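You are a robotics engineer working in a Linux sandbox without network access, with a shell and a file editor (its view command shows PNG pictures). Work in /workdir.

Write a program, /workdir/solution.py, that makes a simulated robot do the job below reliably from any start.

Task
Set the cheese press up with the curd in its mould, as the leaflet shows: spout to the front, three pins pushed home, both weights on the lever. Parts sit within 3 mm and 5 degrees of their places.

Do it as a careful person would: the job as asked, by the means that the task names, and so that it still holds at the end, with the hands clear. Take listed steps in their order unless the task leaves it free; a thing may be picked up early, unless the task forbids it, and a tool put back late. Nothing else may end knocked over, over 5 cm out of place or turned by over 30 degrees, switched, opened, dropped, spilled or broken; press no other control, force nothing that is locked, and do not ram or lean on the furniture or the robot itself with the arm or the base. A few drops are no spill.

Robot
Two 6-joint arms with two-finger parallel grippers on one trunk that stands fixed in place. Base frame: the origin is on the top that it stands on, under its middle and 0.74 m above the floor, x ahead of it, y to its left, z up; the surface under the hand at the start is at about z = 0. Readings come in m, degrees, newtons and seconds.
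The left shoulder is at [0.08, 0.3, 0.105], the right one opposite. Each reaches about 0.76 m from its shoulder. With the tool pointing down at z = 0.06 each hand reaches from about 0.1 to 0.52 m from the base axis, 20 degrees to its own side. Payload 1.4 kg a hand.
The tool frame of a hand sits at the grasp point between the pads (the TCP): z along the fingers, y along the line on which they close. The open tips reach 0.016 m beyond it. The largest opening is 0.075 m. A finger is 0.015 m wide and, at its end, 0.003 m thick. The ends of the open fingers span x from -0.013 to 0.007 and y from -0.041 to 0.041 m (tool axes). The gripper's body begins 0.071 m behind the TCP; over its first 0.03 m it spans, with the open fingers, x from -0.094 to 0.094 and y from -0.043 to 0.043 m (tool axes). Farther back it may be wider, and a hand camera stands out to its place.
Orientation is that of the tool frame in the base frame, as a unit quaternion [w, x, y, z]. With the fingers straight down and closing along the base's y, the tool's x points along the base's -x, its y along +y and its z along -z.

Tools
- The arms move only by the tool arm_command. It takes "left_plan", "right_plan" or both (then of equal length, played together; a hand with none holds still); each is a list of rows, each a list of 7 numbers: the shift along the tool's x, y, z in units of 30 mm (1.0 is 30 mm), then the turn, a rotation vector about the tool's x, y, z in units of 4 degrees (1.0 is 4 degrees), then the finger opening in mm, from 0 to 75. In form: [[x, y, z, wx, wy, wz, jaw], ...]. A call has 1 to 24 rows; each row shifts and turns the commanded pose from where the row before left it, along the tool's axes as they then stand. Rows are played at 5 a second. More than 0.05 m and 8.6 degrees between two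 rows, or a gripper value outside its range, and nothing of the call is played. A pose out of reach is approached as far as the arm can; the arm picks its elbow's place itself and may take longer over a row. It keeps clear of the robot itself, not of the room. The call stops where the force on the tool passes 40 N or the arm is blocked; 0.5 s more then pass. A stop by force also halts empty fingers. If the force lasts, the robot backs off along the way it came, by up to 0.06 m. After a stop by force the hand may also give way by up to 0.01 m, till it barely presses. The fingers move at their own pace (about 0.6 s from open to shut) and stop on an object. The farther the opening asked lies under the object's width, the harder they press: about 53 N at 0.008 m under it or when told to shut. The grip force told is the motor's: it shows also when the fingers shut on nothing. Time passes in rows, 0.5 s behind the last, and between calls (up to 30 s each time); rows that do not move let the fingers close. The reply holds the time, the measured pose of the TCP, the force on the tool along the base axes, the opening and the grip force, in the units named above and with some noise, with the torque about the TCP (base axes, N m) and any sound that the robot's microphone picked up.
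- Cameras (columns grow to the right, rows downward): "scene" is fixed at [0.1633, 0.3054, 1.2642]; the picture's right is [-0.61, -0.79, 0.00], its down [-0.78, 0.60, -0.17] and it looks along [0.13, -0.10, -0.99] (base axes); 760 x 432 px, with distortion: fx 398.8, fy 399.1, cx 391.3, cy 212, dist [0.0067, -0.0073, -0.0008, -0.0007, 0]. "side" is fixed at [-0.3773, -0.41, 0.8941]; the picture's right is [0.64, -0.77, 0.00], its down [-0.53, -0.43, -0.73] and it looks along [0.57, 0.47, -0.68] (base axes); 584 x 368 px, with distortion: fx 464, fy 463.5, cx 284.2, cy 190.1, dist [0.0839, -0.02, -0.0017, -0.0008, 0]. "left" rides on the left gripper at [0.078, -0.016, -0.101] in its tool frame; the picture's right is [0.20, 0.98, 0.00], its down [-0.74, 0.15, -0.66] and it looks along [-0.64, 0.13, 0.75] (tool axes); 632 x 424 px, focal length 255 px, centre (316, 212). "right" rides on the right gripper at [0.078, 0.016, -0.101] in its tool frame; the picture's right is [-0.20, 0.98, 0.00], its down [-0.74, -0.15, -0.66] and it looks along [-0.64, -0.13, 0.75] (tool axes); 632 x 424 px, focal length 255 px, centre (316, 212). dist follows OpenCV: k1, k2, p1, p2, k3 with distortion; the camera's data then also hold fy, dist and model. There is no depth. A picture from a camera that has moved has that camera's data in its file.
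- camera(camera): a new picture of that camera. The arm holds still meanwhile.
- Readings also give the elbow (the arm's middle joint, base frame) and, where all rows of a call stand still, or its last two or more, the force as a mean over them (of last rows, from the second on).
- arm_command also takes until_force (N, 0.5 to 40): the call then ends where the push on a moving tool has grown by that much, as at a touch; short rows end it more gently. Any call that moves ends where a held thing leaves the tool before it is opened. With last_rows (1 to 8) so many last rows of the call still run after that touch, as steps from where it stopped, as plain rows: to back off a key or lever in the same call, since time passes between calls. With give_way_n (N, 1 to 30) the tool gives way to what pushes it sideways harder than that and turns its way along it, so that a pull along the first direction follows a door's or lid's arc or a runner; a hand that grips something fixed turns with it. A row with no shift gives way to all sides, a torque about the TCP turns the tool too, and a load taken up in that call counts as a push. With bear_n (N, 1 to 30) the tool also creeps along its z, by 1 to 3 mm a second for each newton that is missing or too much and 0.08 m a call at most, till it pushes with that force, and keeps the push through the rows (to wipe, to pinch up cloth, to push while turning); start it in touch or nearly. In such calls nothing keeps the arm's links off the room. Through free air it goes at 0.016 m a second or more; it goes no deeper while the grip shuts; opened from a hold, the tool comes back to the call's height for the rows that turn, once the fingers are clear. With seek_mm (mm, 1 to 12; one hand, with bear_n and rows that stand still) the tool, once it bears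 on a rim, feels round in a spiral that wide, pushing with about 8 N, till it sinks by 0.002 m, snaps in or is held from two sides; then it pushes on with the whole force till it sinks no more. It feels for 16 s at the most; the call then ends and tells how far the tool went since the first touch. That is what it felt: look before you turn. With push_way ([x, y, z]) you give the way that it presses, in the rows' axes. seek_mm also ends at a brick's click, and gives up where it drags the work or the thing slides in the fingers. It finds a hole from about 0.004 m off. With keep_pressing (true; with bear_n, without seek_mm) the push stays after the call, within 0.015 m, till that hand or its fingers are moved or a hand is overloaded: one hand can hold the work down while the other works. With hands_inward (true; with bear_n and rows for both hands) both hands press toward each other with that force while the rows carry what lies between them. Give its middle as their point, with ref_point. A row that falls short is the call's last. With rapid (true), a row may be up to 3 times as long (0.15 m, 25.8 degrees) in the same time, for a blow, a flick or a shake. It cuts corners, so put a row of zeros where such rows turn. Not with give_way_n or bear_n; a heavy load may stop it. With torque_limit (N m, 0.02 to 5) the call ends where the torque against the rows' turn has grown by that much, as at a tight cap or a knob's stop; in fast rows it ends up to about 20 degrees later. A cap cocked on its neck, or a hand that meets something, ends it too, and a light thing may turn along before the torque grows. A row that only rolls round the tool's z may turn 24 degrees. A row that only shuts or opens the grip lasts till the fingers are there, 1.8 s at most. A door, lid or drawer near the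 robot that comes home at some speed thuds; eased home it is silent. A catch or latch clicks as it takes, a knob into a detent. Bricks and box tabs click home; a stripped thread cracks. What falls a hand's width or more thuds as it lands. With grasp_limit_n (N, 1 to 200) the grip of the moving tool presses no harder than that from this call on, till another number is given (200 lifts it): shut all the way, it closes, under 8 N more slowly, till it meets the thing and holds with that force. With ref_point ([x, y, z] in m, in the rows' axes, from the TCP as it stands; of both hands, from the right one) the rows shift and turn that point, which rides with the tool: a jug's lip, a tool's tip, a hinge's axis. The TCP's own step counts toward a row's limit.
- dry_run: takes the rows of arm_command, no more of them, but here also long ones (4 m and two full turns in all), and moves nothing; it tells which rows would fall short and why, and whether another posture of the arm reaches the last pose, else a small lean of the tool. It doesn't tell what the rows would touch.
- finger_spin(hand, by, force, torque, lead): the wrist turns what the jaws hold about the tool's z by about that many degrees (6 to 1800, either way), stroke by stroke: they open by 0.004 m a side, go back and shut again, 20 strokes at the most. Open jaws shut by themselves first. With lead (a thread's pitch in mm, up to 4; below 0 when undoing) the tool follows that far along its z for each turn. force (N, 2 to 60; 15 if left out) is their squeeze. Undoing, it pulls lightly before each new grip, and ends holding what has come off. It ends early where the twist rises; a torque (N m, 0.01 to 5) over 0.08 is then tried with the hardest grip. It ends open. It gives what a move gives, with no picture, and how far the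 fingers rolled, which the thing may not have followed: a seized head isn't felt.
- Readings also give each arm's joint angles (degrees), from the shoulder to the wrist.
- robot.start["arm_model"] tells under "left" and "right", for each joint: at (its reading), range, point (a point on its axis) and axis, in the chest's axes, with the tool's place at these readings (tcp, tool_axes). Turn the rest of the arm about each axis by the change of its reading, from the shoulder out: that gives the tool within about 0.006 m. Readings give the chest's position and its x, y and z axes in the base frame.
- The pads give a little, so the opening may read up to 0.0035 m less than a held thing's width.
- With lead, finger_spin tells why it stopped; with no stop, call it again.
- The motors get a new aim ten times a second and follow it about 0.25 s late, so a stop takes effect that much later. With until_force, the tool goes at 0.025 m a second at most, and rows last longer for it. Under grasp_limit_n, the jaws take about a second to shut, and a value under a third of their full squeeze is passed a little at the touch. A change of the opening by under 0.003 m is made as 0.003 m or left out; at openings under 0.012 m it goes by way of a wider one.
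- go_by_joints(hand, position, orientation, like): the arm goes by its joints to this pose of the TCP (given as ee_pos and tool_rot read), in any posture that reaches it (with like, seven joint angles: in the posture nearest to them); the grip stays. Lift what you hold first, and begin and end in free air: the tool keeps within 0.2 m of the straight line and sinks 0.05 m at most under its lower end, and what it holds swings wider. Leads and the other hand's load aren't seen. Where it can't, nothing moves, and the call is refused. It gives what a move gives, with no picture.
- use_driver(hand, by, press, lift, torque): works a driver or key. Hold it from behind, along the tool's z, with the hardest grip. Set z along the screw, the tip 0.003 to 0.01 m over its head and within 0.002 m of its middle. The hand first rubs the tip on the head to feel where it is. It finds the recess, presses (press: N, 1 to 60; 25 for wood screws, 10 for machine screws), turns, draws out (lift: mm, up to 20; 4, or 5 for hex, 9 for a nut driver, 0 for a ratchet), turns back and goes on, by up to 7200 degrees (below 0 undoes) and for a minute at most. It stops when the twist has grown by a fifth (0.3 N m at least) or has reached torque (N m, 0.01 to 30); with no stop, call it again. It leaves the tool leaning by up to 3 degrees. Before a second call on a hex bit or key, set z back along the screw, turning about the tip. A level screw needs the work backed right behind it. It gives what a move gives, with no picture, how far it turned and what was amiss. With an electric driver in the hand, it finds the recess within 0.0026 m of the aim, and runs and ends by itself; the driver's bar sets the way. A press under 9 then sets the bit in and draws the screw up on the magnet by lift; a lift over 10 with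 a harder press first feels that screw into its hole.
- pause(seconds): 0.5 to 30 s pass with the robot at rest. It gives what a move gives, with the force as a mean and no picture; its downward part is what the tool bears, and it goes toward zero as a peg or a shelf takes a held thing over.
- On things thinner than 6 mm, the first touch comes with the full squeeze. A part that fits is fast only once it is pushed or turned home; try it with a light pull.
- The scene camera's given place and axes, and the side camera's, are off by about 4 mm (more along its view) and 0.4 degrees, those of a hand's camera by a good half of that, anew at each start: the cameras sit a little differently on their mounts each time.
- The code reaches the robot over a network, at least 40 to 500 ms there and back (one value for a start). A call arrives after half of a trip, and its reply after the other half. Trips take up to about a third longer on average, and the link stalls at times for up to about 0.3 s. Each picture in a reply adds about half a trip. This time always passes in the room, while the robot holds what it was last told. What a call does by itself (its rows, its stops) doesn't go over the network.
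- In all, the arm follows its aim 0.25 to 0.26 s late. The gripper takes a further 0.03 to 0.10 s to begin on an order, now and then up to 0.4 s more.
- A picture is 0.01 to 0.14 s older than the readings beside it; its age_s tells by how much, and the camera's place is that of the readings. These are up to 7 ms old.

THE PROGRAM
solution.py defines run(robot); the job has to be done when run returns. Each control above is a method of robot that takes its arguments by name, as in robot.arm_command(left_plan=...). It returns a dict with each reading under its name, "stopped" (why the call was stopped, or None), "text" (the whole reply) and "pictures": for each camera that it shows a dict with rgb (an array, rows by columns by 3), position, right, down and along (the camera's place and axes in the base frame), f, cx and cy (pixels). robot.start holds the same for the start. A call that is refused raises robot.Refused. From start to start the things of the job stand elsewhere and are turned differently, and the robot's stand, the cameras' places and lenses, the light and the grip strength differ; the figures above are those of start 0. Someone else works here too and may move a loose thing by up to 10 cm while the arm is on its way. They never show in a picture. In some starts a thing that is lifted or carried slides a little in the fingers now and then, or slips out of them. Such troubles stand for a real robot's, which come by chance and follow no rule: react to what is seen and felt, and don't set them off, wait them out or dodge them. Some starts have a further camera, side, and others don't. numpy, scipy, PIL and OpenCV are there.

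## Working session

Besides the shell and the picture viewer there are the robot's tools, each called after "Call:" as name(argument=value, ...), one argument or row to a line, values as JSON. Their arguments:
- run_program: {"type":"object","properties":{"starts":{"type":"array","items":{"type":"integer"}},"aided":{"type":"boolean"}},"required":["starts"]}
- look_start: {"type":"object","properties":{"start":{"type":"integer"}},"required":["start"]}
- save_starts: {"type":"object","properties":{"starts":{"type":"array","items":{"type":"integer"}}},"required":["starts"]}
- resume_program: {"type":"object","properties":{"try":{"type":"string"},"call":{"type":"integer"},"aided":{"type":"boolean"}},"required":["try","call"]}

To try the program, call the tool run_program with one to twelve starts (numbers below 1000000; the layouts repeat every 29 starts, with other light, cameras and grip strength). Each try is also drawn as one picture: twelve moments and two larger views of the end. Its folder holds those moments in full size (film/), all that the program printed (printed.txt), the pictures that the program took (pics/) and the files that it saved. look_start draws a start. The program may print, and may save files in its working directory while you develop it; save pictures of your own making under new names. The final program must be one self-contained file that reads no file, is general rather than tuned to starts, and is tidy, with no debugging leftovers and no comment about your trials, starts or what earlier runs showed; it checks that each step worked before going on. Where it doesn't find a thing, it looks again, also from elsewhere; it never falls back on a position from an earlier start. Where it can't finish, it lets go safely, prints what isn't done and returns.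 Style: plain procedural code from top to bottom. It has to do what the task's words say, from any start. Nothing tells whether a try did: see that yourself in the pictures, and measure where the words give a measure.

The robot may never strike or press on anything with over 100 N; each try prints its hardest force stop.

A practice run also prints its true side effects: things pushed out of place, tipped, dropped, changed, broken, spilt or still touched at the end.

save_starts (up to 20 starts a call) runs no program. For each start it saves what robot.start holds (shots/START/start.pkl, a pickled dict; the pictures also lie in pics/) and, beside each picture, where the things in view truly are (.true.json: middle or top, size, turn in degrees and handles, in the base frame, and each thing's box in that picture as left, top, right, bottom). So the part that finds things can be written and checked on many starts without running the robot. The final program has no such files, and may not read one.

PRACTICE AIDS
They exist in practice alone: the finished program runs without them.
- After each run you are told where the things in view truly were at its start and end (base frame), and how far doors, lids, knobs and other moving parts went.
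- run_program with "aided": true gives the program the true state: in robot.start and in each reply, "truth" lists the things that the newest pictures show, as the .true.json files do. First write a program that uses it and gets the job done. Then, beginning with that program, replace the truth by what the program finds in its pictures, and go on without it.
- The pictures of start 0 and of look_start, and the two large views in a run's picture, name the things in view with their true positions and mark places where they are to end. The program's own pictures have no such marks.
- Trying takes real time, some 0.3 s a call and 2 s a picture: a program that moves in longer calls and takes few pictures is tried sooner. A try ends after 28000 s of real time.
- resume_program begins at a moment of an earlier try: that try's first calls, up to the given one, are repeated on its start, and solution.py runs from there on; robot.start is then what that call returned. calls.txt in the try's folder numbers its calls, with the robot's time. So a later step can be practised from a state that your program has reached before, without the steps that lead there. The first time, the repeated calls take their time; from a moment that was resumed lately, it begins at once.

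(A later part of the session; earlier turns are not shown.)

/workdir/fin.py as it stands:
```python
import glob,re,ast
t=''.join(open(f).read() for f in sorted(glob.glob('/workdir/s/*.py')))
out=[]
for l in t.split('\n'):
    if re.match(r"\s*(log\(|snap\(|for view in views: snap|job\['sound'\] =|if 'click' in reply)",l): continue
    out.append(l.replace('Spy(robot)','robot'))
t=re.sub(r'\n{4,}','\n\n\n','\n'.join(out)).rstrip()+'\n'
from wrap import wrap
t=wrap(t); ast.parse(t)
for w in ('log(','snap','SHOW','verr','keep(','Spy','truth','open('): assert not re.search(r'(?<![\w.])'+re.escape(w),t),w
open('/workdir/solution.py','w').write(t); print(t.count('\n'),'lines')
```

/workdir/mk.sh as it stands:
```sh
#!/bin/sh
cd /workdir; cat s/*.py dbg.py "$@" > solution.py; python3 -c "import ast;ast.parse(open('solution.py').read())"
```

Call:
run_program(
  starts=[1003,127],
  aided=true,
)

```text
start 1003: the program ran to its end; ended at 264 s after 98 calls; force stops 0; side effects: none; picture: runs/044_start1003/film.png
truly, at the start (base frame, m): steel whey tray middle [0.322, 0.504, 0.009], turned 80.0 degrees; white cheese mould middle [0.243, 0.291, 0.039], turned 96.0 degrees; fresh curd middle [0.382, 0.294, 0.035], turned -81.0 degrees; green follower middle [0.166, 0.177, 0.017], turned -111.0 degrees; oak cross beam middle [0.154, -0.109, 0.012], turned 76.0 degrees; red press pin middle [0.406, -0.109, 0.008], turned -62.0 degrees; red press pin middle [0.375, -0.19, 0.008], turned -91.0 degrees; red press pin middle [0.268, -0.184, 0.008], turned -75.0 degrees; beech plunger middle [0.542, 0.045, 0.037], turned 61.0 degrees; ash lever middle [0.511, -0.181, 0.028], turned -106.0 degrees; iron press weight middle [0.28, -0.303, 0.009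], turned -92.0 degrees; iron press weight middle [0.376, -0.338, 0.009], turned -75.0 degrees; curd stand middle [0.382, 0.294, 0.003], turned -81.0 degrees; cheese press leaflet middle [0.607, 0.465, 0.133], turned -83.0 degrees; plunger stand middle [0.233, 0.085, 0.013], turned -90.0 degrees
truly, at the end (base frame, m): steel whey tray middle [0.345, 0.07, 0.031], turned -92.0 degrees; white cheese mould middle [0.243, 0.291, 0.039], turned 96.0 degrees; fresh curd middle [0.382, 0.294, 0.035], turned -81.0 degrees; green follower middle [0.166, 0.177, 0.017], turned -111.0 degrees; oak cross beam middle [0.154, -0.109, 0.012], turned 76.0 degrees; red press pin middle [0.406, -0.109, 0.008], turned -62.0 degrees; red press pin middle [0.375, -0.19, 0.008], turned -91.0 degrees; red press pin middle [0.268, -0.184, 0.008], turned -75.0 degrees; beech plunger middle [0.542, 0.045, 0.037], turned 61.0 degrees; ash lever middle [0.511, -0.181, 0.028], turned -106.0 degrees; iron press weight middle [0.28, -0.303, 0.009], turned -92.0 degrees; iron press weight middle [0.376, -0.338, 0.009], turned -75.0 degrees; separator disc middle [0.163, -0.926, 0.013], turned -90.0 degrees
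The cheese press is set up.

start 127: the program ran to its end; ended at 319 s after 117 calls; force stops 0; side effects: none; picture: runs/044_start127/film.png
truly, at the start (base frame, m): steel whey tray middle [0.377, 0.31, 0.009], turned 119.0 degrees; white cheese mould middle [0.348, 0.148, 0.039], turned -89.0 degrees; fresh curd middle [0.472, 0.136, 0.035], turned -74.0 degrees; green follower middle [0.108, 0.085, 0.017], turned 54.0 degrees; oak cross beam middle [0.184, -0.261, 0.012], turned -78.0 degrees; red press pin middle [0.474, -0.228, 0.008], turned -56.0 degrees; red press pin middle [0.304, -0.307, 0.008], turned -76.0 degrees; red press pin middle [0.309, -0.38, 0.008], turned -82.0 degrees; beech plunger middle [0.22, 0.168, 0.037], turned 22.0 degrees; ash lever middle [0.464, -0.431, 0.028], turned -107.0 degrees; iron press weight middle [0.28, -0.441, 0.009], turned -81.0 degrees; iron press weight middle [0.361, -0.454, 0.009], turned -83.0 degrees; curd stand middle [0.472, 0.136, 0.003], turned -74.0 degrees; cheese press leaflet middle [0.648, 0.311, 0.133], turned -93.0 degrees; plunger stand middle [0.233, -0.065, 0.013], turned -90.0 degrees
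truly, at the end (base frame, m): steel whey tray middle [0.344, -0.08, 0.031], turned -90.0 degrees; white cheese mould middle [0.348, 0.148, 0.039], turned -89.0 degrees; fresh curd middle [0.472, 0.136, 0.035], turned -74.0 degrees; green follower middle [0.108, 0.085, 0.017], turned 54.0 degrees; oak cross beam middle [0.184, -0.261, 0.012], turned -78.0 degrees; red press pin middle [0.474, -0.228, 0.008], turned -56.0 degrees; red press pin middle [0.304, -0.307, 0.008], turned -76.0 degrees; red press pin middle [0.309, -0.38, 0.008], turned -82.0 degrees; beech plunger middle [0.22, 0.168, 0.037], turned 22.0 degrees; ash lever middle [0.464, -0.431, 0.028], turned -107.0 degrees; iron press weight middle [0.28, -0.441, 0.009], turned -81.0 degrees; iron press weight middle [0.361, -0.454, 0.009], turned -83.0 degrees
tray, try 1: the tray is no longer where it was seen
The cheese press is set up.
```

```bash
cd /workdir && for s in 1003 127; do grep "^in hand\|^seated" runs/044_start$s/log.txt | sed 's/.*E\[[^y]*//' | tr '\n' ' '; echo; done; python3 fin.py && python3 lint.py && cp solution.py old/clean_045.py && rm -rf old/s_045 && cp -r s old/s_045
```

```text
y0.2] piv y1.4] piv y-0.0] piv y0.0]  y-0.3]  y-0.1]  y-0.4]  y1.5]  y-0.0]  y0.3] 
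y-0.3]  y-0.2]  y-0.3] piv y1.0] piv y-0.0]  y-0.5]  y-0.2]  y-0.3]  y-0.3]  y-0.2] 
2500 lines
unused top ['run']
dups set()
2501 lines; >120: 0 >140: 0 >160 0 120
```

Call:
run_program(
  starts=[1013,1014,1015,1016,1017,1018,1019,1020,1021,1022,1023,1024],
)

```text
start 1013: the program ran to its end; ended at 1447 s after 840 calls; force stops 0; side effects: none; picture: runs/045_start1013/film.png
truly, at the start (base frame, m): steel whey tray middle [0.333, 0.568, 0.009], turned -73.0 degrees; white cheese mould middle [0.249, 0.412, 0.039], turned -95.0 degrees; fresh curd middle [0.429, 0.425, 0.035], turned -87.0 degrees; green follower middle [0.221, 0.31, 0.017], turned 18.0 degrees; oak cross beam middle [0.167, -0.001, 0.012], turned 127.0 degrees; red press pin middle [0.439, -0.058, 0.008], turned -42.0 degrees; red press pin middle [0.337, -0.089, 0.008], turned -104.0 degrees; red press pin middle [0.266, -0.15, 0.008], turned -92.0 degrees; beech plunger middle [0.162, 0.476, 0.037], turned 142.0 degrees; ash lever middle [0.575, -0.079, 0.028], turned -107.0 degrees; iron press weight middle [0.193, -0.238, 0.009], turned -75.0 degrees; iron press weight middle [0.29, -0.214, 0.009], turned -108.0 degrees; curd stand middle [0.429, 0.425, 0.003], turned -87.0 degrees; plunger stand middle [0.233, 0.185, 0.013], turned -90.0 degrees; cheese press leaflet middle [0.664, 0.446, 0.133], turned -87.0 degrees
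truly, at the end (base frame, m): steel whey tray middle [0.346, 0.17, 0.031], turned -91.0 degrees; white cheese mould middle [0.36, 0.17, 0.065], turned -149.0 degrees; green follower middle [0.359, 0.17, 0.101], turned -39.0 degrees; oak cross beam middle [0.358, 0.17, 0.152], turned 90.0 degrees; red press pin middle [0.346, 0.27, 0.152], turned -89.0 degrees; red press pin middle [0.346, 0.07, 0.152], turned -89.0 degrees; red press pin middle [0.356, 0.27, 0.205], turned -90.0 degrees; beech plunger middle [0.358, 0.17, 0.154], turned 44.0 degrees; ash lever middle [0.358, 0.155, 0.218], turned -90.0 degrees; iron press weight middle [0.359, 0.034, 0.212], turned -52.0 degrees; iron press weight middle [0.359, 0.034, 0.229], turned -78.0 degrees; separator disc middle [0.163, -0.826, 0.013], turned -90.0 degrees; separator disc middle [0.255, -0.826, 0.013], turned -90.0 degrees; separator disc middle [0.163, -0.919, 0.013], turned -90.0 degrees
left pin, try 1: the pin is not where it was seen
left pin, try 2: the left pin is not in its seat
right pin, try 1: the right pin is not in its seat
The cheese press is set up.

start 1014: the program ran to its end; ended at 1436 s after 786 calls; force stops 0; side effects: none; picture: runs/045_start1014/film.png
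truly, at the start (base frame, m): steel whey tray middle [0.256, 0.314, 0.009], turned -39.0 degrees; white cheese mould middle [0.165, 0.036, 0.039], turned -98.0 degrees; fresh curd middle [0.426, 0.16, 0.035], turned -79.0 degrees; green follower middle [0.524, -0.104, 0.017], turned -157.0 degrees; oak cross beam middle [0.216, -0.308, 0.012], turned -92.0 degrees; red press pin middle [0.369, -0.281, 0.008], turned -91.0 degrees; red press pin middle [0.312, -0.339, 0.008], turned -89.0 degrees; red press pin middle [0.311, -0.391, 0.008], turned -73.0 degrees; beech plunger middle [0.151, -0.083, 0.037], turned -50.0 degrees; ash lever middle [0.51, -0.388, 0.028], turned -63.0 degrees; iron press weight middle [0.137, -0.425, 0.009], turned -59.0 degrees; iron press weight middle [0.367, -0.498, 0.009], turned -56.0 degrees; curd stand middle [0.426, 0.16, 0.003], turned -79.0 degrees; cheese press leaflet middle [0.624, 0.32, 0.133], turned -90.0 degrees; plunger stand middle [0.233, -0.065, 0.013], turned -90.0 degrees
truly, at the end (base frame, m): steel whey tray middle [0.345, -0.08, 0.031], turned -90.0 degrees; white cheese mould middle [0.358, -0.08, 0.065], turned -83.0 degrees; fresh curd middle [0.358, -0.08, 0.055], turned -113.0 degrees; green follower middle [0.357, -0.081, 0.101], turned -162.0 degrees; oak cross beam middle [0.359, -0.08, 0.152], turned -90.0 degrees; red press pin middle [0.346, 0.02, 0.152], turned -89.0 degrees; red press pin middle [0.356, 0.02, 0.206], turned -90.0 degrees; red press pin middle [0.346, -0.18, 0.152], turned -90.0 degrees; beech plunger middle [0.358, -0.08, 0.154], turned -70.0 degrees; ash lever middle [0.358, -0.095, 0.218], turned -90.0 degrees; iron press weight middle [0.358, -0.216, 0.229], turned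 -10.0 degrees; iron press weight middle [0.358, -0.215, 0.212], turned 14.0 degrees
The cheese press is set up.

start 1015: the program ran to its end; ended at 1351 s after 808 calls; force stops 0; side effects: none; picture: runs/045_start1015/film.png
truly, at the start (base frame, m): steel whey tray middle [0.297, 0.536, 0.009], turned -91.0 degrees; white cheese mould middle [0.248, 0.358, 0.039], turned -102.0 degrees; fresh curd middle [0.37, 0.363, 0.035], turned 172.0 degrees; green follower middle [0.092, 0.008, 0.017], turned 178.0 degrees; oak cross beam middle [0.26, -0.101, 0.012], turned -89.0 degrees; red press pin middle [0.363, -0.074, 0.008], turned -97.0 degrees; red press pin middle [0.395, -0.142, 0.008], turned -93.0 degrees; red press pin middle [0.391, -0.188, 0.008], turned -93.0 degrees; beech plunger middle [0.547, 0.068, 0.037], turned 166.0 degrees; ash lever middle [0.534, -0.211, 0.028], turned -59.0 degrees; iron press weight middle [0.173, -0.23, 0.009], turned -59.0 degrees; iron press weight middle [0.345, -0.253, 0.009], turned 172.0 degrees; curd stand middle [0.384, 0.343, 0.003], turned -99.0 degrees; plunger stand middle [0.233, 0.135, 0.013], turned -90.0 degrees; cheese press leaflet middle [0.629, 0.438, 0.133], turned -97.0 degrees
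truly, at the end (base frame, m): steel whey tray middle [0.345, 0.12, 0.031], turned -89.0 degrees; white cheese mould middle [0.359, 0.119, 0.065], turned -150.0 degrees; fresh curd middle [0.359, 0.119, 0.055], turned 132.0 degrees; green follower middle [0.358, 0.118, 0.101], turned -41.0 degrees; oak cross beam middle [0.359, 0.119, 0.152], turned -90.0 degrees; red press pin middle [0.346, 0.22, 0.152], turned -89.0 degrees; red press pin middle [0.356, 0.22, 0.206], turned -90.0 degrees; red press pin middle [0.346, 0.02, 0.152], turned -90.0 degrees; beech plunger middle [0.359, 0.119, 0.154], turned 173.0 degrees; ash lever middle [0.359, 0.105, 0.218], turned -90.0 degrees; iron press weight middle [0.359, -0.016, 0.212], turned -33.0 degrees; iron press weight middle [0.359, -0.016, 0.229], turned -159.0 degrees; separator disc middle [0.163, -0.876, 0.013], turned -90.0 degrees
The mould has come out of its seat.
first weight, try 1: the left arm was stopped: stopped in row 7 (left hand): the held thing left the tool; the commanded pose is now the measured one
The cheese press is set up.

start 1016: the program ran to its end; ended at 1310 s after 700 calls; force stops 0; side effects: none; picture: runs/045_start1016/film.png
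truly, at the start (base frame, m): steel whey tray middle [0.434, 0.236, 0.009], turned 60.0 degrees; white cheese mould middle [0.291, 0.057, 0.039], turned -179.0 degrees; fresh curd middle [0.394, 0.018, 0.035], turned 99.0 degrees; green follower middle [0.129, 0.084, 0.017], turned 2.0 degrees; oak cross beam middle [0.219, -0.392, 0.012], turned -112.0 degrees; red press pin middle [0.45, -0.337, 0.008], turned -65.0 degrees; red press pin middle [0.376, -0.418, 0.008], turned -91.0 degrees; red press pin middle [0.362, -0.471, 0.008], turned -112.0 degrees; beech plunger middle [0.13, -0.181, 0.037], turned -64.0 degrees; ash lever middle [0.552, -0.372, 0.028], turned -76.0 degrees; iron press weight middle [0.376, -0.629, 0.009], turned -91.0 degrees; iron press weight middle [0.355, -0.551, 0.009], turned 87.0 degrees; curd stand middle [0.412, 0.044, 0.003], turned -93.0 degrees; cheese press leaflet middle [0.642, 0.106, 0.133], turned -91.0 degrees; plunger stand middle [0.233, -0.165, 0.013], turned -90.0 degrees
truly, at the end (base frame, m): steel whey tray middle [0.344, -0.18, 0.031], turned -90.0 degrees; white cheese mould middle [0.358, -0.181, 0.065], turned 140.0 degrees; fresh curd middle [0.358, -0.182, 0.055], turned 68.0 degrees; green follower middle [0.359, -0.18, 0.101], turned -71.0 degrees; oak cross beam middle [0.358, -0.18, 0.152], turned 90.0 degrees; red press pin middle [0.355, -0.08, 0.206], turned -90.0 degrees; red press pin middle [0.346, -0.28, 0.152], turned -91.0 degrees; red press pin middle [0.346, -0.08, 0.152], turned -90.0 degrees; beech plunger middle [0.359, -0.179, 0.154], turned -71.0 degrees; ash lever middle [0.357, -0.194, 0.218], turned -90.0 degrees; iron press weight middle [0.357, -0.316, 0.229], turned -46.0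 degrees; iron press weight middle [0.358, -0.315, 0.212], turned 153.0 degrees
The cheese press is set up.

start 1017: the program ran to its end; ended at 832 s after 256 calls; force stops 0; side effects: none; picture: runs/045_start1017/film.png
truly, at the start (base frame, m): steel whey tray middle [0.298, 0.083, 0.009], turned -80.0 degrees; white cheese mould middle [0.198, -0.152, 0.039], turned -109.0 degrees; fresh curd middle [0.411, -0.068, 0.035], turned -93.0 degrees; green follower middle [0.047, -0.116, 0.017], turned -179.0 degrees; oak cross beam middle [0.25, -0.468, 0.012], turned -91.0 degrees; red press pin middle [0.415, -0.48, 0.008], turned -62.0 degrees; red press pin middle [0.354, -0.535, 0.008], turned -88.0 degrees; red press pin middle [0.425, -0.588, 0.008], turned -73.0 degrees; beech plunger middle [0.181, -0.435, 0.037], turned -28.0 degrees; ash lever middle [0.543, -0.541, 0.028], turned -92.0 degrees; iron press weight middle [0.174, -0.634, 0.009], turned -122.0 degrees; iron press weight middle [0.32, -0.665, 0.009], turned 0.0 degrees; plunger stand middle [0.233, -0.265, 0.013], turned -90.0 degrees; cheese press leaflet middle [0.621, 0.005, 0.133], turned -100.0 degrees; curd stand middle [0.411, -0.068, 0.003], turned -93.0 degrees
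truly, at the end (base frame, m): steel whey tray middle [0.345, -0.281, 0.031], turned -90.0 degrees; white cheese mould middle [0.358, -0.281, 0.065], turned -135.0 degrees; fresh curd middle [0.411, -0.068, 0.035], turned -93.0 degrees; green follower middle [0.047, -0.116, 0.017], turned -179.0 degrees; oak cross beam middle [0.25, -0.468, 0.012], turned -91.0 degrees; red press pin middle [0.415, -0.48, 0.008], turned -62.0 degrees; red press pin middle [0.354, -0.535, 0.008], turned -88.0 degrees; red press pin middle [0.425, -0.588, 0.008], turned -73.0 degrees; beech plunger middle [0.181, -0.435, 0.037], turned -28.0 degrees; ash lever middle [0.543, -0.541, 0.028], turned -92.0 degrees; iron press weight middle [0.174, -0.634, 0.009], turned -122.0 degrees; iron press weight middle [0.32, -0.665, 0.009], turned 0.0 degrees
curd, try 1: no grip on the curd
curd, try 2: no grip on the curd
curd, try 3: no grip on the curd
curd, try 4: no grip on the curd
curd, try 5: no grip on the curd
curd, try 6: no grip on the curd
curd, try 7: no grip on the curd
curd, try 8: no grip on the curd
curd, try 9: no grip on the curd
Stopped: the curd could not be set.
Not done: curd, follower, beam, left pin, right pin, plunger, lever, lever pin, first weight, second weight.

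start 1018: the program ran to its end; ended at 1289 s after 752 calls; force stops 0; side effects: none; picture: runs/045_start1018/film.png
truly, at the start (base frame, m): steel whey tray middle [0.258, 0.451, 0.009], turned 94.0 degrees; white cheese mould middle [0.17, 0.24, 0.039], turned -64.0 degrees; fresh curd middle [0.366, 0.243, 0.035], turned -76.0 degrees; green follower middle [0.087, 0.056, 0.017], turned 8.0 degrees; oak cross beam middle [0.146, -0.158, 0.012], turned 92.0 degrees; red press pin middle [0.393, -0.188, 0.008], turned -85.0 degrees; red press pin middle [0.245, -0.195, 0.008], turned -113.0 degrees; red press pin middle [0.386, -0.294, 0.008], turned -84.0 degrees; beech plunger middle [0.546, 0.013, 0.037], turned -9.0 degrees; ash lever middle [0.513, -0.231, 0.028], turned -69.0 degrees; iron press weight middle [0.265, -0.361, 0.009], turned -124.0 degrees; iron press weight middle [0.381, -0.372, 0.009], turned 37.0 degrees; curd stand middle [0.366, 0.243, 0.003], turned -76.0 degrees; cheese press leaflet middle [0.595, 0.287, 0.133], turned -102.0 degrees; plunger stand middle [0.233, 0.035, 0.013], turned -90.0 degrees
truly, at the end (base frame, m): steel whey tray middle [0.345, 0.021, 0.031], turned -90.0 degrees; white cheese mould middle [0.358, 0.02, 0.065], turned -173.0 degrees; fresh curd middle [0.358, 0.021, 0.055], turned -107.0 degrees; green follower middle [0.357, 0.02, 0.101], turned -18.0 degrees; oak cross beam middle [0.358, 0.02, 0.152], turned 90.0 degrees; red press pin middle [0.346, -0.08, 0.152], turned -90.0 degrees; red press pin middle [0.346, 0.12, 0.152], turned -89.0 degrees; red press pin middle [0.355, 0.12, 0.206], turned -90.0 degrees; beech plunger middle [0.358, 0.02, 0.154], turned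 -12.0 degrees; ash lever middle [0.358, 0.006, 0.218], turned -90.0 degrees; iron press weight middle [0.359, -0.115, 0.212], turned -52.0 degrees; iron press weight middle [0.359, -0.116, 0.229], turned 86.0 degrees
right pin, try 1: the right pin is not in its seat
The cheese press is set up.

start 1019: the program ran to its end; ended at 1509 s after 778 calls; force stops 0; side effects: none; picture: runs/045_start1019/film.png
truly, at the start (base frame, m): steel whey tray middle [0.281, 0.471, 0.009], turned 29.0 degrees; white cheese mould middle [0.238, 0.292, 0.039], turned -112.0 degrees; fresh curd middle [0.37, 0.287, 0.035], turned -94.0 degrees; green follower middle [0.152, 0.001, 0.017], turned -153.0 degrees; oak cross beam middle [0.522, 0.07, 0.012], turned -96.0 degrees; red press pin middle [0.306, -0.109, 0.008], turned -90.0 degrees; red press pin middle [0.329, -0.164, 0.008], turned -101.0 degrees; red press pin middle [0.364, -0.244, 0.008], turned -98.0 degrees; beech plunger middle [0.224, -0.15, 0.037], turned 77.0 degrees; ash lever middle [0.5, -0.225, 0.028], turned -62.0 degrees; iron press weight middle [0.213, -0.326, 0.009], turned -125.0 degrees; iron press weight middle [0.301, -0.332, 0.009], turned -115.0 degrees; curd stand middle [0.37, 0.287, 0.003], turned -94.0 degrees; cheese press leaflet middle [0.622, 0.463, 0.133], turned -105.0 degrees; plunger stand middle [0.233, 0.085, 0.013], turned -90.0 degrees
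truly, at the end (base frame, m): steel whey tray middle [0.345, 0.07, 0.031], turned -90.0 degrees; white cheese mould middle [0.358, 0.071, 0.065], turned -148.0 degrees; green follower middle [0.357, 0.071, 0.101], turned -116.0 degrees; oak cross beam middle [0.358, 0.07, 0.152], turned -90.0 degrees; red press pin middle [0.346, -0.03, 0.152], turned -89.0 degrees; red press pin middle [0.355, 0.17, 0.206], turned -90.0 degrees; red press pin middle [0.342, 0.17, 0.152], turned -89.0 degrees; beech plunger middle [0.358, 0.07, 0.154], turned 107.0 degrees; ash lever middle [0.357, 0.055, 0.218], turned -90.0 degrees; iron press weight middle [0.358, -0.067, 0.212], turned -9.0 degrees; iron press weight middle [0.358, -0.066, 0.229], turned -76.0 degrees; separator disc middle [0.163, -0.926, 0.013], turned -90.0 degrees
beam, try 1: the beam is not in the fingers as it was taken
left pin, try 1: the pin is not where it was seen
lever, try 1: the lever has shifted in the fingers
The cheese press is set up.

start 1020: the program ran to its end; ended at 1247 s after 731 calls; force stops 0; side effects: none; picture: runs/045_start1020/film.png
truly, at the start (base frame, m): steel whey tray middle [0.309, 0.577, 0.009], turned -72.0 degrees; white cheese mould middle [0.232, 0.233, 0.039], turned -102.0 degrees; fresh curd middle [0.412, 0.355, 0.035], turned -118.0 degrees; green follower middle [0.135, 0.22, 0.017], turned 89.0 degrees; oak cross beam middle [0.126, -0.085, 0.012], turned 98.0 degrees; red press pin middle [0.344, -0.078, 0.008], turned -93.0 degrees; red press pin middle [0.244, -0.111, 0.008], turned -106.0 degrees; red press pin middle [0.27, -0.178, 0.008], turned -80.0 degrees; beech plunger middle [0.5, 0.225, 0.037], turned 12.0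 degrees; ash lever middle [0.449, -0.133, 0.028], turned -92.0 degrees; iron press weight middle [0.275, -0.242, 0.009], turned -113.0 degrees; iron press weight middle [0.382, -0.255, 0.009], turned -67.0 degrees; curd stand middle [0.412, 0.355, 0.003], turned -118.0 degrees; plunger stand middle [0.233, 0.135, 0.013], turned -90.0 degrees; cheese press leaflet middle [0.65, 0.524, 0.133], turned -94.0 degrees
truly, at the end (base frame, m): steel whey tray middle [0.345, 0.12, 0.031], turned -90.0 degrees; white cheese mould middle [0.357, 0.121, 0.065], turned -128.0 degrees; fresh curd middle [0.358, 0.122, 0.055], turned -162.0 degrees; green follower middle [0.356, 0.121, 0.101], turned 1.0 degrees; oak cross beam middle [0.358, 0.12, 0.152], turned 90.0 degrees; red press pin middle [0.346, 0.22, 0.152], turned -90.0 degrees; red press pin middle [0.356, 0.22, 0.206], turned -90.0 degrees; red press pin middle [0.346, 0.02, 0.152], turned -89.0 degrees; beech plunger middle [0.359, 0.12, 0.154], turned 19.0 degrees; ash lever middle [0.358, 0.106, 0.218], turned -90.0 degrees; iron press weight middle [0.358, -0.014, 0.212], turned -57.0 degrees; iron press weight middle [0.358, -0.014, 0.229], turned -32.0 degrees; separator disc middle [0.163, -0.876, 0.013], turned -90.0 degrees; separator disc middle [0.255, -0.876, 0.013], turned -90.0 degrees
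The cheese press is set up.

start 1021: the program ran to its end; ended at 1278 s after 710 calls; force stops 0; side effects: none; picture: runs/045_start1021/film.png
truly, at the start (base frame, m): steel whey tray middle [0.306, 0.528, 0.009], turned 126.0 degrees; white cheese mould middle [0.167, 0.243, 0.039], turned -120.0 degrees; fresh curd middle [0.414, 0.341, 0.035], turned -68.0 degrees; green follower middle [0.52, 0.081, 0.017], turned 1.0 degrees; oak cross beam middle [0.171, -0.139, 0.012], turned -105.0 degrees; red press pin middle [0.394, -0.092, 0.008], turned -98.0 degrees; red press pin middle [0.283, -0.062, 0.008], turned -78.0 degrees; red press pin middle [0.396, -0.05, 0.008], turned -93.0 degrees; beech plunger middle [0.129, 0.147, 0.037], turned -71.0 degrees; ash lever middle [0.57, -0.166, 0.028], turned -58.0 degrees; iron press weight middle [0.28, -0.256, 0.009], turned -88.0 degrees; iron press weight middle [0.386, -0.261, 0.009], turned -151.0 degrees; curd stand middle [0.432, 0.359, 0.003], turned -104.0 degrees; plunger stand middle [0.233, 0.135, 0.013], turned -90.0 degrees; cheese press leaflet middle [0.636, 0.461, 0.133], turned -83.0 degrees
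truly, at the end (base frame, m): steel whey tray middle [0.344, 0.119, 0.031], turned -89.0 degrees; white cheese mould middle [0.357, 0.12, 0.065], turned 123.0 degrees; fresh curd middle [0.356, 0.12, 0.055], turned -93.0 degrees; green follower middle [0.357, 0.119, 0.101], turned 20.0 degrees; oak cross beam middle [0.359, 0.119, 0.152], turned -90.0 degrees; red press pin middle [0.346, 0.22, 0.152], turned -90.0 degrees; red press pin middle [0.346, 0.02, 0.152], turned -90.0 degrees; red press pin middle [0.356, 0.22, 0.206], turned -90.0 degrees; beech plunger middle [0.359, 0.119, 0.154], turned -65.0 degrees; ash lever middle [0.359, 0.105, 0.218], turned -90.0 degrees; iron press weight middle [0.359, -0.016, 0.212], turned -30.0 degrees; iron press weight middle [0.359, -0.015, 0.229], turned -101.0 degrees; separator disc middle [0.163, -0.876, 0.013], turned -90.0 degrees
lever pin, try 1: the pin is no longer where it was seen
The cheese press is set up.

start 1022: the program crashed; ended at 867 s after 424 calls; force stops 0; side effects: press mould is still touched; picture: runs/045_start1022/film.png
truly, at the start (base frame, m): steel whey tray middle [0.309, 0.581, 0.009], turned -3.0 degrees; white cheese mould middle [0.211, 0.293, 0.039], turned -117.0 degrees; fresh curd middle [0.386, 0.41, 0.035], turned -106.0 degrees; green follower middle [0.5, 0.23, 0.017], turned -130.0 degrees; oak cross beam middle [0.539, -0.072, 0.012], turned 101.0 degrees; red press pin middle [0.356, -0.016, 0.008], turned -67.0 degrees; red press pin middle [0.372, -0.082, 0.008], turned -108.0 degrees; red press pin middle [0.254, -0.077, 0.008], turned -114.0 degrees; beech plunger middle [0.21, 0.011, 0.037], turned -43.0 degrees; ash lever middle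 [0.461, -0.137, 0.028], turned -89.0 degrees; iron press weight middle [0.198, -0.168, 0.009], turned -97.0 degrees; iron press weight middle [0.396, -0.247, 0.009], turned -81.0 degrees; curd stand middle [0.386, 0.41, 0.003], turned -106.0 degrees; plunger stand middle [0.233, 0.185, 0.013], turned -90.0 degrees; cheese press leaflet middle [0.61, 0.523, 0.133], turned -80.0 degrees
truly, at the end (base frame, m): steel whey tray middle [0.344, 0.17, 0.031], turned -90.0 degrees; white cheese mould middle [0.238, 0.44, 0.084], turned -78.0 degrees; fresh curd middle [0.357, 0.171, 0.055], turned -153.0 degrees; green follower middle [0.5, 0.23, 0.017], turned -130.0 degrees; oak cross beam middle [0.539, -0.072, 0.012], turned 101.0 degrees; red press pin middle [0.356, -0.016, 0.008], turned -67.0 degrees; red press pin middle [0.372, -0.082, 0.008], turned -108.0 degrees; red press pin middle [0.254, -0.077, 0.008], turned -114.0 degrees; beech plunger middle [0.21, 0.011, 0.037], turned -43.0 degrees; ash lever middle [0.461, -0.137, 0.028], turned -89.0 degrees; iron press weight middle [0.198, -0.168, 0.009], turned -97.0 degrees; iron press weight middle [0.396, -0.247, 0.009], turned -81.0 degrees; curd stand middle [0.386, 0.41, 0.003], turned -106.0 degrees; plunger stand middle [0.233, 0.185, 0.013], turned -90.0 degrees; separator disc middle [0.163, -0.826, 0.013], turned -90.0 degrees; cheese press leaflet middle [0.61, 0.523, 0.133], turned -80.0 degrees
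The mould has come out of its seat.
mould, try 1: the mould does not go in
mould, try 2: no free way for the left arm
mould, try 3: no free way for the left arm
mould, try 4: no free way for the left arm
mould, try 5: no free way for the left arm
mould, try 6: no free way for the left arm
mould, try 7: no free way for the left arm
mould, try 8: no free way for the left arm
mould, try 9: no free way for the left arm
Stopped: the mould could not be set.
Traceback (most recent call last):
  File "solution.py", line 2498, in run
    clear_hands(job, step)
    ~~~~~~~~~~~^^^^^^^^^^^
  File "solution.py", line 2478, in clear_hands
    give_back(job, step)
    ~~~~~~~~~^^^^^^^^^^^
  File "solution.py", line 2423, in give_back
    back_out(job, arm, step)
    ~~~~~~~~^^^^^^^^^^^^^^^^
  File "solution.py", line 2250, in back_out
    if on_its_way(job, step, P):
       ~~~~~~~~~~^^^^^^^^^^^^^^
  File "solution.py", line 1617, in on_its_way
    depth, aside = off_way(job, step, P)
                   ~~~~~~~^^^^^^^^^^^^^^
  File "solution.py", line 1607, in off_way
    K, seat = KINDS[step['kind']], along(job, step, 0) @ nearest_turn(job, step, P)
                                   ~~~~~^^^^^^^^^^^^^^
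  File "solution.py", line 1591, in along
    base = (job['parts'][step['onto']] if step['onto'] else job['press'])['T']
            ~~~~~~~~~~~~^^^^^^^^^^^^^^
KeyError: 'mould'

start 1023: the program ran to its end; ended at 1244 s after 810 calls; force stops 0; side effects: none; picture: runs/045_start1023/film.png
truly, at the start (base frame, m): steel whey tray middle [0.252, 0.386, 0.009], turned -68.0 degrees; white cheese mould middle [0.167, 0.142, 0.039], turned -60.0 degrees; fresh curd middle [0.353, 0.233, 0.035], turned -77.0 degrees; green follower middle [0.532, 0.005, 0.017], turned 110.0 degrees; oak cross beam middle [0.245, -0.167, 0.012], turned -88.0 degrees; red press pin middle [0.329, -0.159, 0.008], turned -111.0 degrees; red press pin middle [0.355, -0.231, 0.008], turned -70.0 degrees; red press pin middle [0.337, -0.293, 0.008], turned -98.0 degrees; beech plunger middle [0.165, -0.104, 0.037], turned -118.0 degrees; ash lever middle [0.448, -0.316, 0.028], turned -87.0 degrees; iron press weight middle [0.204, -0.368, 0.009], turned -102.0 degrees; iron press weight middle [0.294, -0.43, 0.009], turned -133.0 degrees; curd stand middle [0.353, 0.233, 0.003], turned -77.0 degrees; cheese press leaflet middle [0.658, 0.382, 0.133], turned -89.0 degrees; plunger stand middle [0.233, 0.035, 0.013], turned -90.0 degrees
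truly, at the end (base frame, m): steel whey tray middle [0.345, 0.02, 0.031], turned -90.0 degrees; white cheese mould middle [0.358, 0.019, 0.065], turned -75.0 degrees; fresh curd middle [0.357, 0.018, 0.055], turned -96.0 degrees; green follower middle [0.358, 0.018, 0.101], turned 102.0 degrees; oak cross beam middle [0.358, 0.02, 0.152], turned -90.0 degrees; red press pin middle [0.346, 0.12, 0.152], turned -90.0 degrees; red press pin middle [0.346, -0.08, 0.152], turned -89.0 degrees; red press pin middle [0.356, 0.12, 0.206], turned -90.0 degrees; beech plunger middle [0.359, 0.02, 0.154], turned -81.0 degrees; ash lever middle [0.359, 0.005, 0.218], turned -90.0 degrees; iron press weight middle [0.359, -0.116, 0.229], turned -11.0 degrees; iron press weight middle [0.36, -0.116, 0.212], turned -64.0 degrees
The cheese press is set up.

start 1024: the program ran to its end; ended at 1575 s after 958 calls; force stops 0; side effects: none; picture: runs/045_start1024/film.png
truly, at the start (base frame, m): steel whey tray middle [0.188, 0.464, 0.009], turned -134.0 degrees; white cheese mould middle [0.207, 0.304, 0.039], turned -178.0 degrees; fresh curd middle [0.415, 0.344, 0.035], turned 176.0 degrees; green follower middle [0.249, 0.001, 0.017], turned 66.0 degrees; oak cross beam middle [0.155, 0.07, 0.012], turned 95.0 degrees; red press pin middle [0.245, -0.101, 0.008], turned 62.0 degrees; red press pin middle [0.336, -0.117, 0.008], turned -58.0 degrees; red press pin middle [0.369, -0.175, 0.008], turned -99.0 degrees; beech plunger middle [0.443, 0.176, 0.037], turned -168.0 degrees; ash lever middle [0.535, -0.177, 0.028], turned -85.0 degrees; iron press weight middle [0.263, -0.293, 0.009], turned -110.0 degrees; iron press weight middle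 [0.359, -0.249, 0.009], turned 42.0 degrees; curd stand middle [0.401, 0.377, 0.003], turned -80.0 degrees; plunger stand middle [0.233, 0.135, 0.013], turned -90.0 degrees; cheese press leaflet middle [0.635, 0.541, 0.133], turned -92.0 degrees
truly, at the end (base frame, m): steel whey tray middle [0.345, 0.12, 0.031], turned -88.0 degrees; white cheese mould middle [0.359, 0.121, 0.065], turned 140.0 degrees; fresh curd middle [0.36, 0.122, 0.055], turned 139.0 degrees; green follower middle [0.358, 0.122, 0.101], turned 101.0 degrees; oak cross beam middle [0.357, 0.12, 0.152], turned 90.0 degrees; red press pin middle [0.345, 0.02, 0.152], turned -89.0 degrees; red press pin middle [0.355, 0.22, 0.206], turned -90.0 degrees; red press pin middle [0.345, 0.22, 0.152], turned -89.0 degrees; beech plunger middle [0.357, 0.12, 0.154], turned -134.0 degrees; ash lever middle [0.358, 0.105, 0.218], turned -90.0 degrees; iron press weight middle [0.357, -0.015, 0.212], turned -38.0 degrees; iron press weight middle [0.357, -0.016, 0.229], turned 79.0 degrees; separator disc middle [0.163, -0.876, 0.013], turned -90.0 degrees
right pin, try 1: the right arm was stopped: stopped in row 22 (right hand): the held thing left the tool; the commanded pose is now the measured one
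plunger, try 1: the left arm was stopped: stopped in row 5 (left hand): the held thing left the tool; the commanded pose is now the measured one
plunger, try 2: out of the left arm's reach
plunger, try 3: the plunger does not go in
plunger, try 4: the plunger had to be put down to be taken anew
The cheese press is set up.
```

```bash
cd /workdir
./mk.sh && cat runs/045_start1022/printed.txt | head -3; ls runs/045_start1022/film | head -20 | tr '\n' ' '; ls runs/045_start1022/pics/*.png | wc -l
```

```text
The mould has come out of its seat.
mould, try 1: the mould does not go in
mould, try 2: no free way for the left arm
00_0s.png 01_56s.png 02_81s.png 03_124s.png 04_157s.png 05_237s.png 06_282s.png 07_379s.png 08_476s.png 09_655s.png 10_760s.png 11_867s.png 160
```

Call:
run_program(
  starts=[1017,1019,1022],
  aided=true,
)

```text
start 1017: the program ran to its end; ended at 2966 s after 1069 calls; force stops 0; side effects: none; picture: runs/046_start1017/film.png
truly, at the start (base frame, m): steel whey tray middle [0.298, 0.083, 0.009], turned -80.0 degrees; white cheese mould middle [0.198, -0.152, 0.039], turned -109.0 degrees; fresh curd middle [0.411, -0.068, 0.035], turned -93.0 degrees; green follower middle [0.047, -0.116, 0.017], turned -179.0 degrees; oak cross beam middle [0.25, -0.468, 0.012], turned -91.0 degrees; red press pin middle [0.415, -0.48, 0.008], turned -62.0 degrees; red press pin middle [0.354, -0.535, 0.008], turned -88.0 degrees; red press pin middle [0.425, -0.588, 0.008], turned -73.0 degrees; beech plunger middle [0.181, -0.435, 0.037], turned -28.0 degrees; ash lever middle [0.543, -0.541, 0.028], turned -92.0 degrees; iron press weight middle [0.174, -0.634, 0.009], turned -122.0 degrees; iron press weight middle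 [0.32, -0.665, 0.009], turned 0.0 degrees; plunger stand middle [0.233, -0.265, 0.013], turned -90.0 degrees; cheese press leaflet middle [0.621, 0.005, 0.133], turned -100.0 degrees; curd stand middle [0.411, -0.068, 0.003], turned -93.0 degrees
truly, at the end (base frame, m): steel whey tray middle [0.345, -0.28, 0.031], turned -89.0 degrees; white cheese mould middle [0.359, -0.28, 0.065], turned -136.0 degrees; green follower middle [0.36, -0.279, 0.101], turned 112.0 degrees; oak cross beam middle [0.358, -0.28, 0.152], turned 90.0 degrees; red press pin middle [0.355, -0.18, 0.206], turned -90.0 degrees; red press pin middle [0.345, -0.38, 0.152], turned -91.0 degrees; red press pin middle [0.345, -0.18, 0.152], turned -90.0 degrees; beech plunger middle [0.357, -0.28, 0.154], turned 102.0 degrees; ash lever middle [0.357, -0.295, 0.218], turned -90.0 degrees; iron press weight middle [0.357, -0.416, 0.212], turned -89.0 degrees; iron press weight middle [0.357, -0.417, 0.229], turned 38.0 degrees
curd, try 1: the curd is nowhere to be seen
curd, try 2: the curd is nowhere to be seen
curd, try 3: the curd is nowhere to be seen
curd, try 4: the curd is nowhere to be seen
beam, try 1: the beam is not in its seat
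The cheese press is set up.

start 1019: the program ran to its end; ended at 1438 s after 796 calls; force stops 0; side effects: none; picture: runs/046_start1019/film.png
truly, at the start (base frame, m): steel whey tray middle [0.281, 0.471, 0.009], turned 29.0 degrees; white cheese mould middle [0.238, 0.292, 0.039], turned -112.0 degrees; fresh curd middle [0.37, 0.287, 0.035], turned -94.0 degrees; green follower middle [0.152, 0.001, 0.017], turned -153.0 degrees; oak cross beam middle [0.522, 0.07, 0.012], turned -96.0 degrees; red press pin middle [0.306, -0.109, 0.008], turned -90.0 degrees; red press pin middle [0.329, -0.164, 0.008], turned -101.0 degrees; red press pin middle [0.364, -0.244, 0.008], turned -98.0 degrees; beech plunger middle [0.224, -0.15, 0.037], turned 77.0 degrees; ash lever middle [0.5, -0.225, 0.028], turned -62.0 degrees; iron press weight middle [0.213, -0.326, 0.009], turned -125.0 degrees; iron press weight middle [0.301, -0.332, 0.009], turned -115.0 degrees; curd stand middle [0.37, 0.287, 0.003], turned -94.0 degrees; cheese press leaflet middle [0.622, 0.463, 0.133], turned -105.0 degrees; plunger stand middle [0.233, 0.085, 0.013], turned -90.0 degrees
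truly, at the end (base frame, m): steel whey tray middle [0.345, 0.07, 0.031], turned -90.0 degrees; white cheese mould middle [0.357, 0.069, 0.065], turned -145.0 degrees; fresh curd middle [0.357, 0.068, 0.055], turned -144.0 degrees; green follower middle [0.358, 0.07, 0.101], turned -127.0 degrees; oak cross beam middle [0.358, 0.07, 0.152], turned -90.0 degrees; red press pin middle [0.355, 0.17, 0.205], turned -90.0 degrees; red press pin middle [0.346, -0.03, 0.152], turned -91.0 degrees; beech plunger middle [0.359, 0.069, 0.154], turned 99.0 degrees; ash lever middle [0.357, 0.055, 0.218], turned -90.0 degrees; iron press weight middle [0.358, -0.065, 0.212], turned -25.0 degrees; iron press weight middle [0.358, -0.066, 0.229], turned -59.0 degrees; separator disc middle [0.163, -0.926, 0.013], turned -90.0 degrees
second weight, try 1: the weight has slipped out of the fingers
The cheese press is set up.

start 1022: the program ran to its end; ended at 1431 s after 746 calls; force stops 0; side effects: none; picture: runs/046_start1022/film.png
truly, at the start (base frame, m): steel whey tray middle [0.309, 0.581, 0.009], turned -3.0 degrees; white cheese mould middle [0.211, 0.293, 0.039], turned -117.0 degrees; fresh curd middle [0.386, 0.41, 0.035], turned -106.0 degrees; green follower middle [0.5, 0.23, 0.017], turned -130.0 degrees; oak cross beam middle [0.539, -0.072, 0.012], turned 101.0 degrees; red press pin middle [0.356, -0.016, 0.008], turned -67.0 degrees; red press pin middle [0.372, -0.082, 0.008], turned -108.0 degrees; red press pin middle [0.254, -0.077, 0.008], turned -114.0 degrees; beech plunger middle [0.21, 0.011, 0.037], turned -43.0 degrees; ash lever middle [0.461, -0.137, 0.028], turned -89.0 degrees; iron press weight middle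 [0.198, -0.168, 0.009], turned -97.0 degrees; iron press weight middle [0.396, -0.247, 0.009], turned -81.0 degrees; curd stand middle [0.386, 0.41, 0.003], turned -106.0 degrees; plunger stand middle [0.233, 0.185, 0.013], turned -90.0 degrees; cheese press leaflet middle [0.61, 0.523, 0.133], turned -80.0 degrees
truly, at the end (base frame, m): steel whey tray middle [0.345, 0.171, 0.031], turned -91.0 degrees; white cheese mould middle [0.358, 0.171, 0.065], turned -161.0 degrees; fresh curd middle [0.357, 0.172, 0.055], turned -138.0 degrees; green follower middle [0.357, 0.171, 0.101], turned -96.0 degrees; oak cross beam middle [0.358, 0.17, 0.152], turned 90.0 degrees; red press pin middle [0.346, 0.27, 0.152], turned -90.0 degrees; red press pin middle [0.356, 0.27, 0.205], turned -90.0 degrees; red press pin middle [0.346, 0.07, 0.152], turned -90.0 degrees; beech plunger middle [0.358, 0.169, 0.154], turned -13.0 degrees; ash lever middle [0.358, 0.155, 0.218], turned -90.0 degrees; iron press weight middle [0.357, 0.034, 0.212], turned -46.0 degrees; iron press weight middle [0.358, 0.033, 0.229], turned -37.0 degrees; separator disc middle [0.163, -0.826, 0.013], turned -90.0 degrees; separator disc middle [0.255, -0.826, 0.013], turned -90.0 degrees; separator disc middle [0.163, -0.919, 0.013], turned -90.0 degrees
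first weight, try 1: the fingers did not close on the weight as meant
first weight, try 2: the weight is not where it was seen
The cheese press is set up.
```

```bash
cd /workdir; grep "^search\|^gone\|^=====\|^found" runs/046_start1017/log.txt | grep "curd \[\|gone\|====\|mould \[\|^found" | cut -c1-62 | awk '/===== follower/{exit} {print}' | uniq -c | head -30; f=$(ls runs/045_start1017/pics/*scene.png | sed -n 2p); python3 -c "
import cv2,sys
im=cv2.imread('$f'); cv2.imwrite('v/a.png',cv2.resize(im[60:380,200:600],None,fx=2,fy=2,interpolation=cv2.INTER_CUBIC))"
```

```text
      1 search mould [63.7] [200.9 -145.1 0.0]
      1 search curd [27.7 28.4] [415.4 -59.9 6.0]
      1 search curd [41.1 40.9] [419.5 -65.6 0.1]
      1 search curd [6.4 6.1] [-83.8 -6.3 -0.0]
      1 search curd [4.2 4.7] [424.4 -89.4 6.0]
      1 search curd [10.6 0.0] [713.7 -211.1 0.0]
      1 search curd [16.3 15.3] [-94.8 -10.2 0.1]
      1 search curd [30.1 48.7] [413.6 -62.3 6.2]
      1 search curd [7.1 7.1] [427.7 -555.9 -0.0]
      1 search curd [7.0 9.4] [250.9 382.7 6.0]
      1 search curd [10.6 9.4] [200.7 -391.2 0.0]
      1 ===== tray
      1 gone plunger
      1 search curd [16.8 28.6] [415.2 -59.7 6.0]
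      1 search curd [40.4 41.1] [415.5 -61.4 6.0]
      1 found 0.85 263 [-0.9 -3.8 -3.2 0.2 0.0 0.9] E[4.8 6.5 -3.2 y0.
      1 ===== mould
      1 search curd [20.5 0.0] [195.0 -430.8 -0.0]
      1 search curd [19.4 13.9] [-11.1 -921.2 0.0]
      1 found 0.99 212 [1.2 0.2 1.9 0.3 -0.4 -0.0] E[3.8 6.9 2.0]
      1 ===== curd
      1 search curd [38.9 38.0] [405.9 -50.0 -0.0]
      1 search curd [19.5 18.6] [-12.4 -919.2 0.1]
      1 search curd [23.1 25.7] [402.3 -50.1 6.0]
      1 search curd [40.7 40.8] [415.4 -61.3 6.0]
      1 search curd [8.0 9.7 -5.0] [300.9 -250.7 39.0]
      1 search curd [16.5 16.4 27.5] [394.4 -77.9 28.2]
      1 search curd [0.0 0.0 -5.0] 
      1 search curd [6.5 6.2 5.8] [-79.5 -9.2 -0.0]
      1 search curd [11.7 3.7 11.1] [505.9 -150.3 0.0]
```

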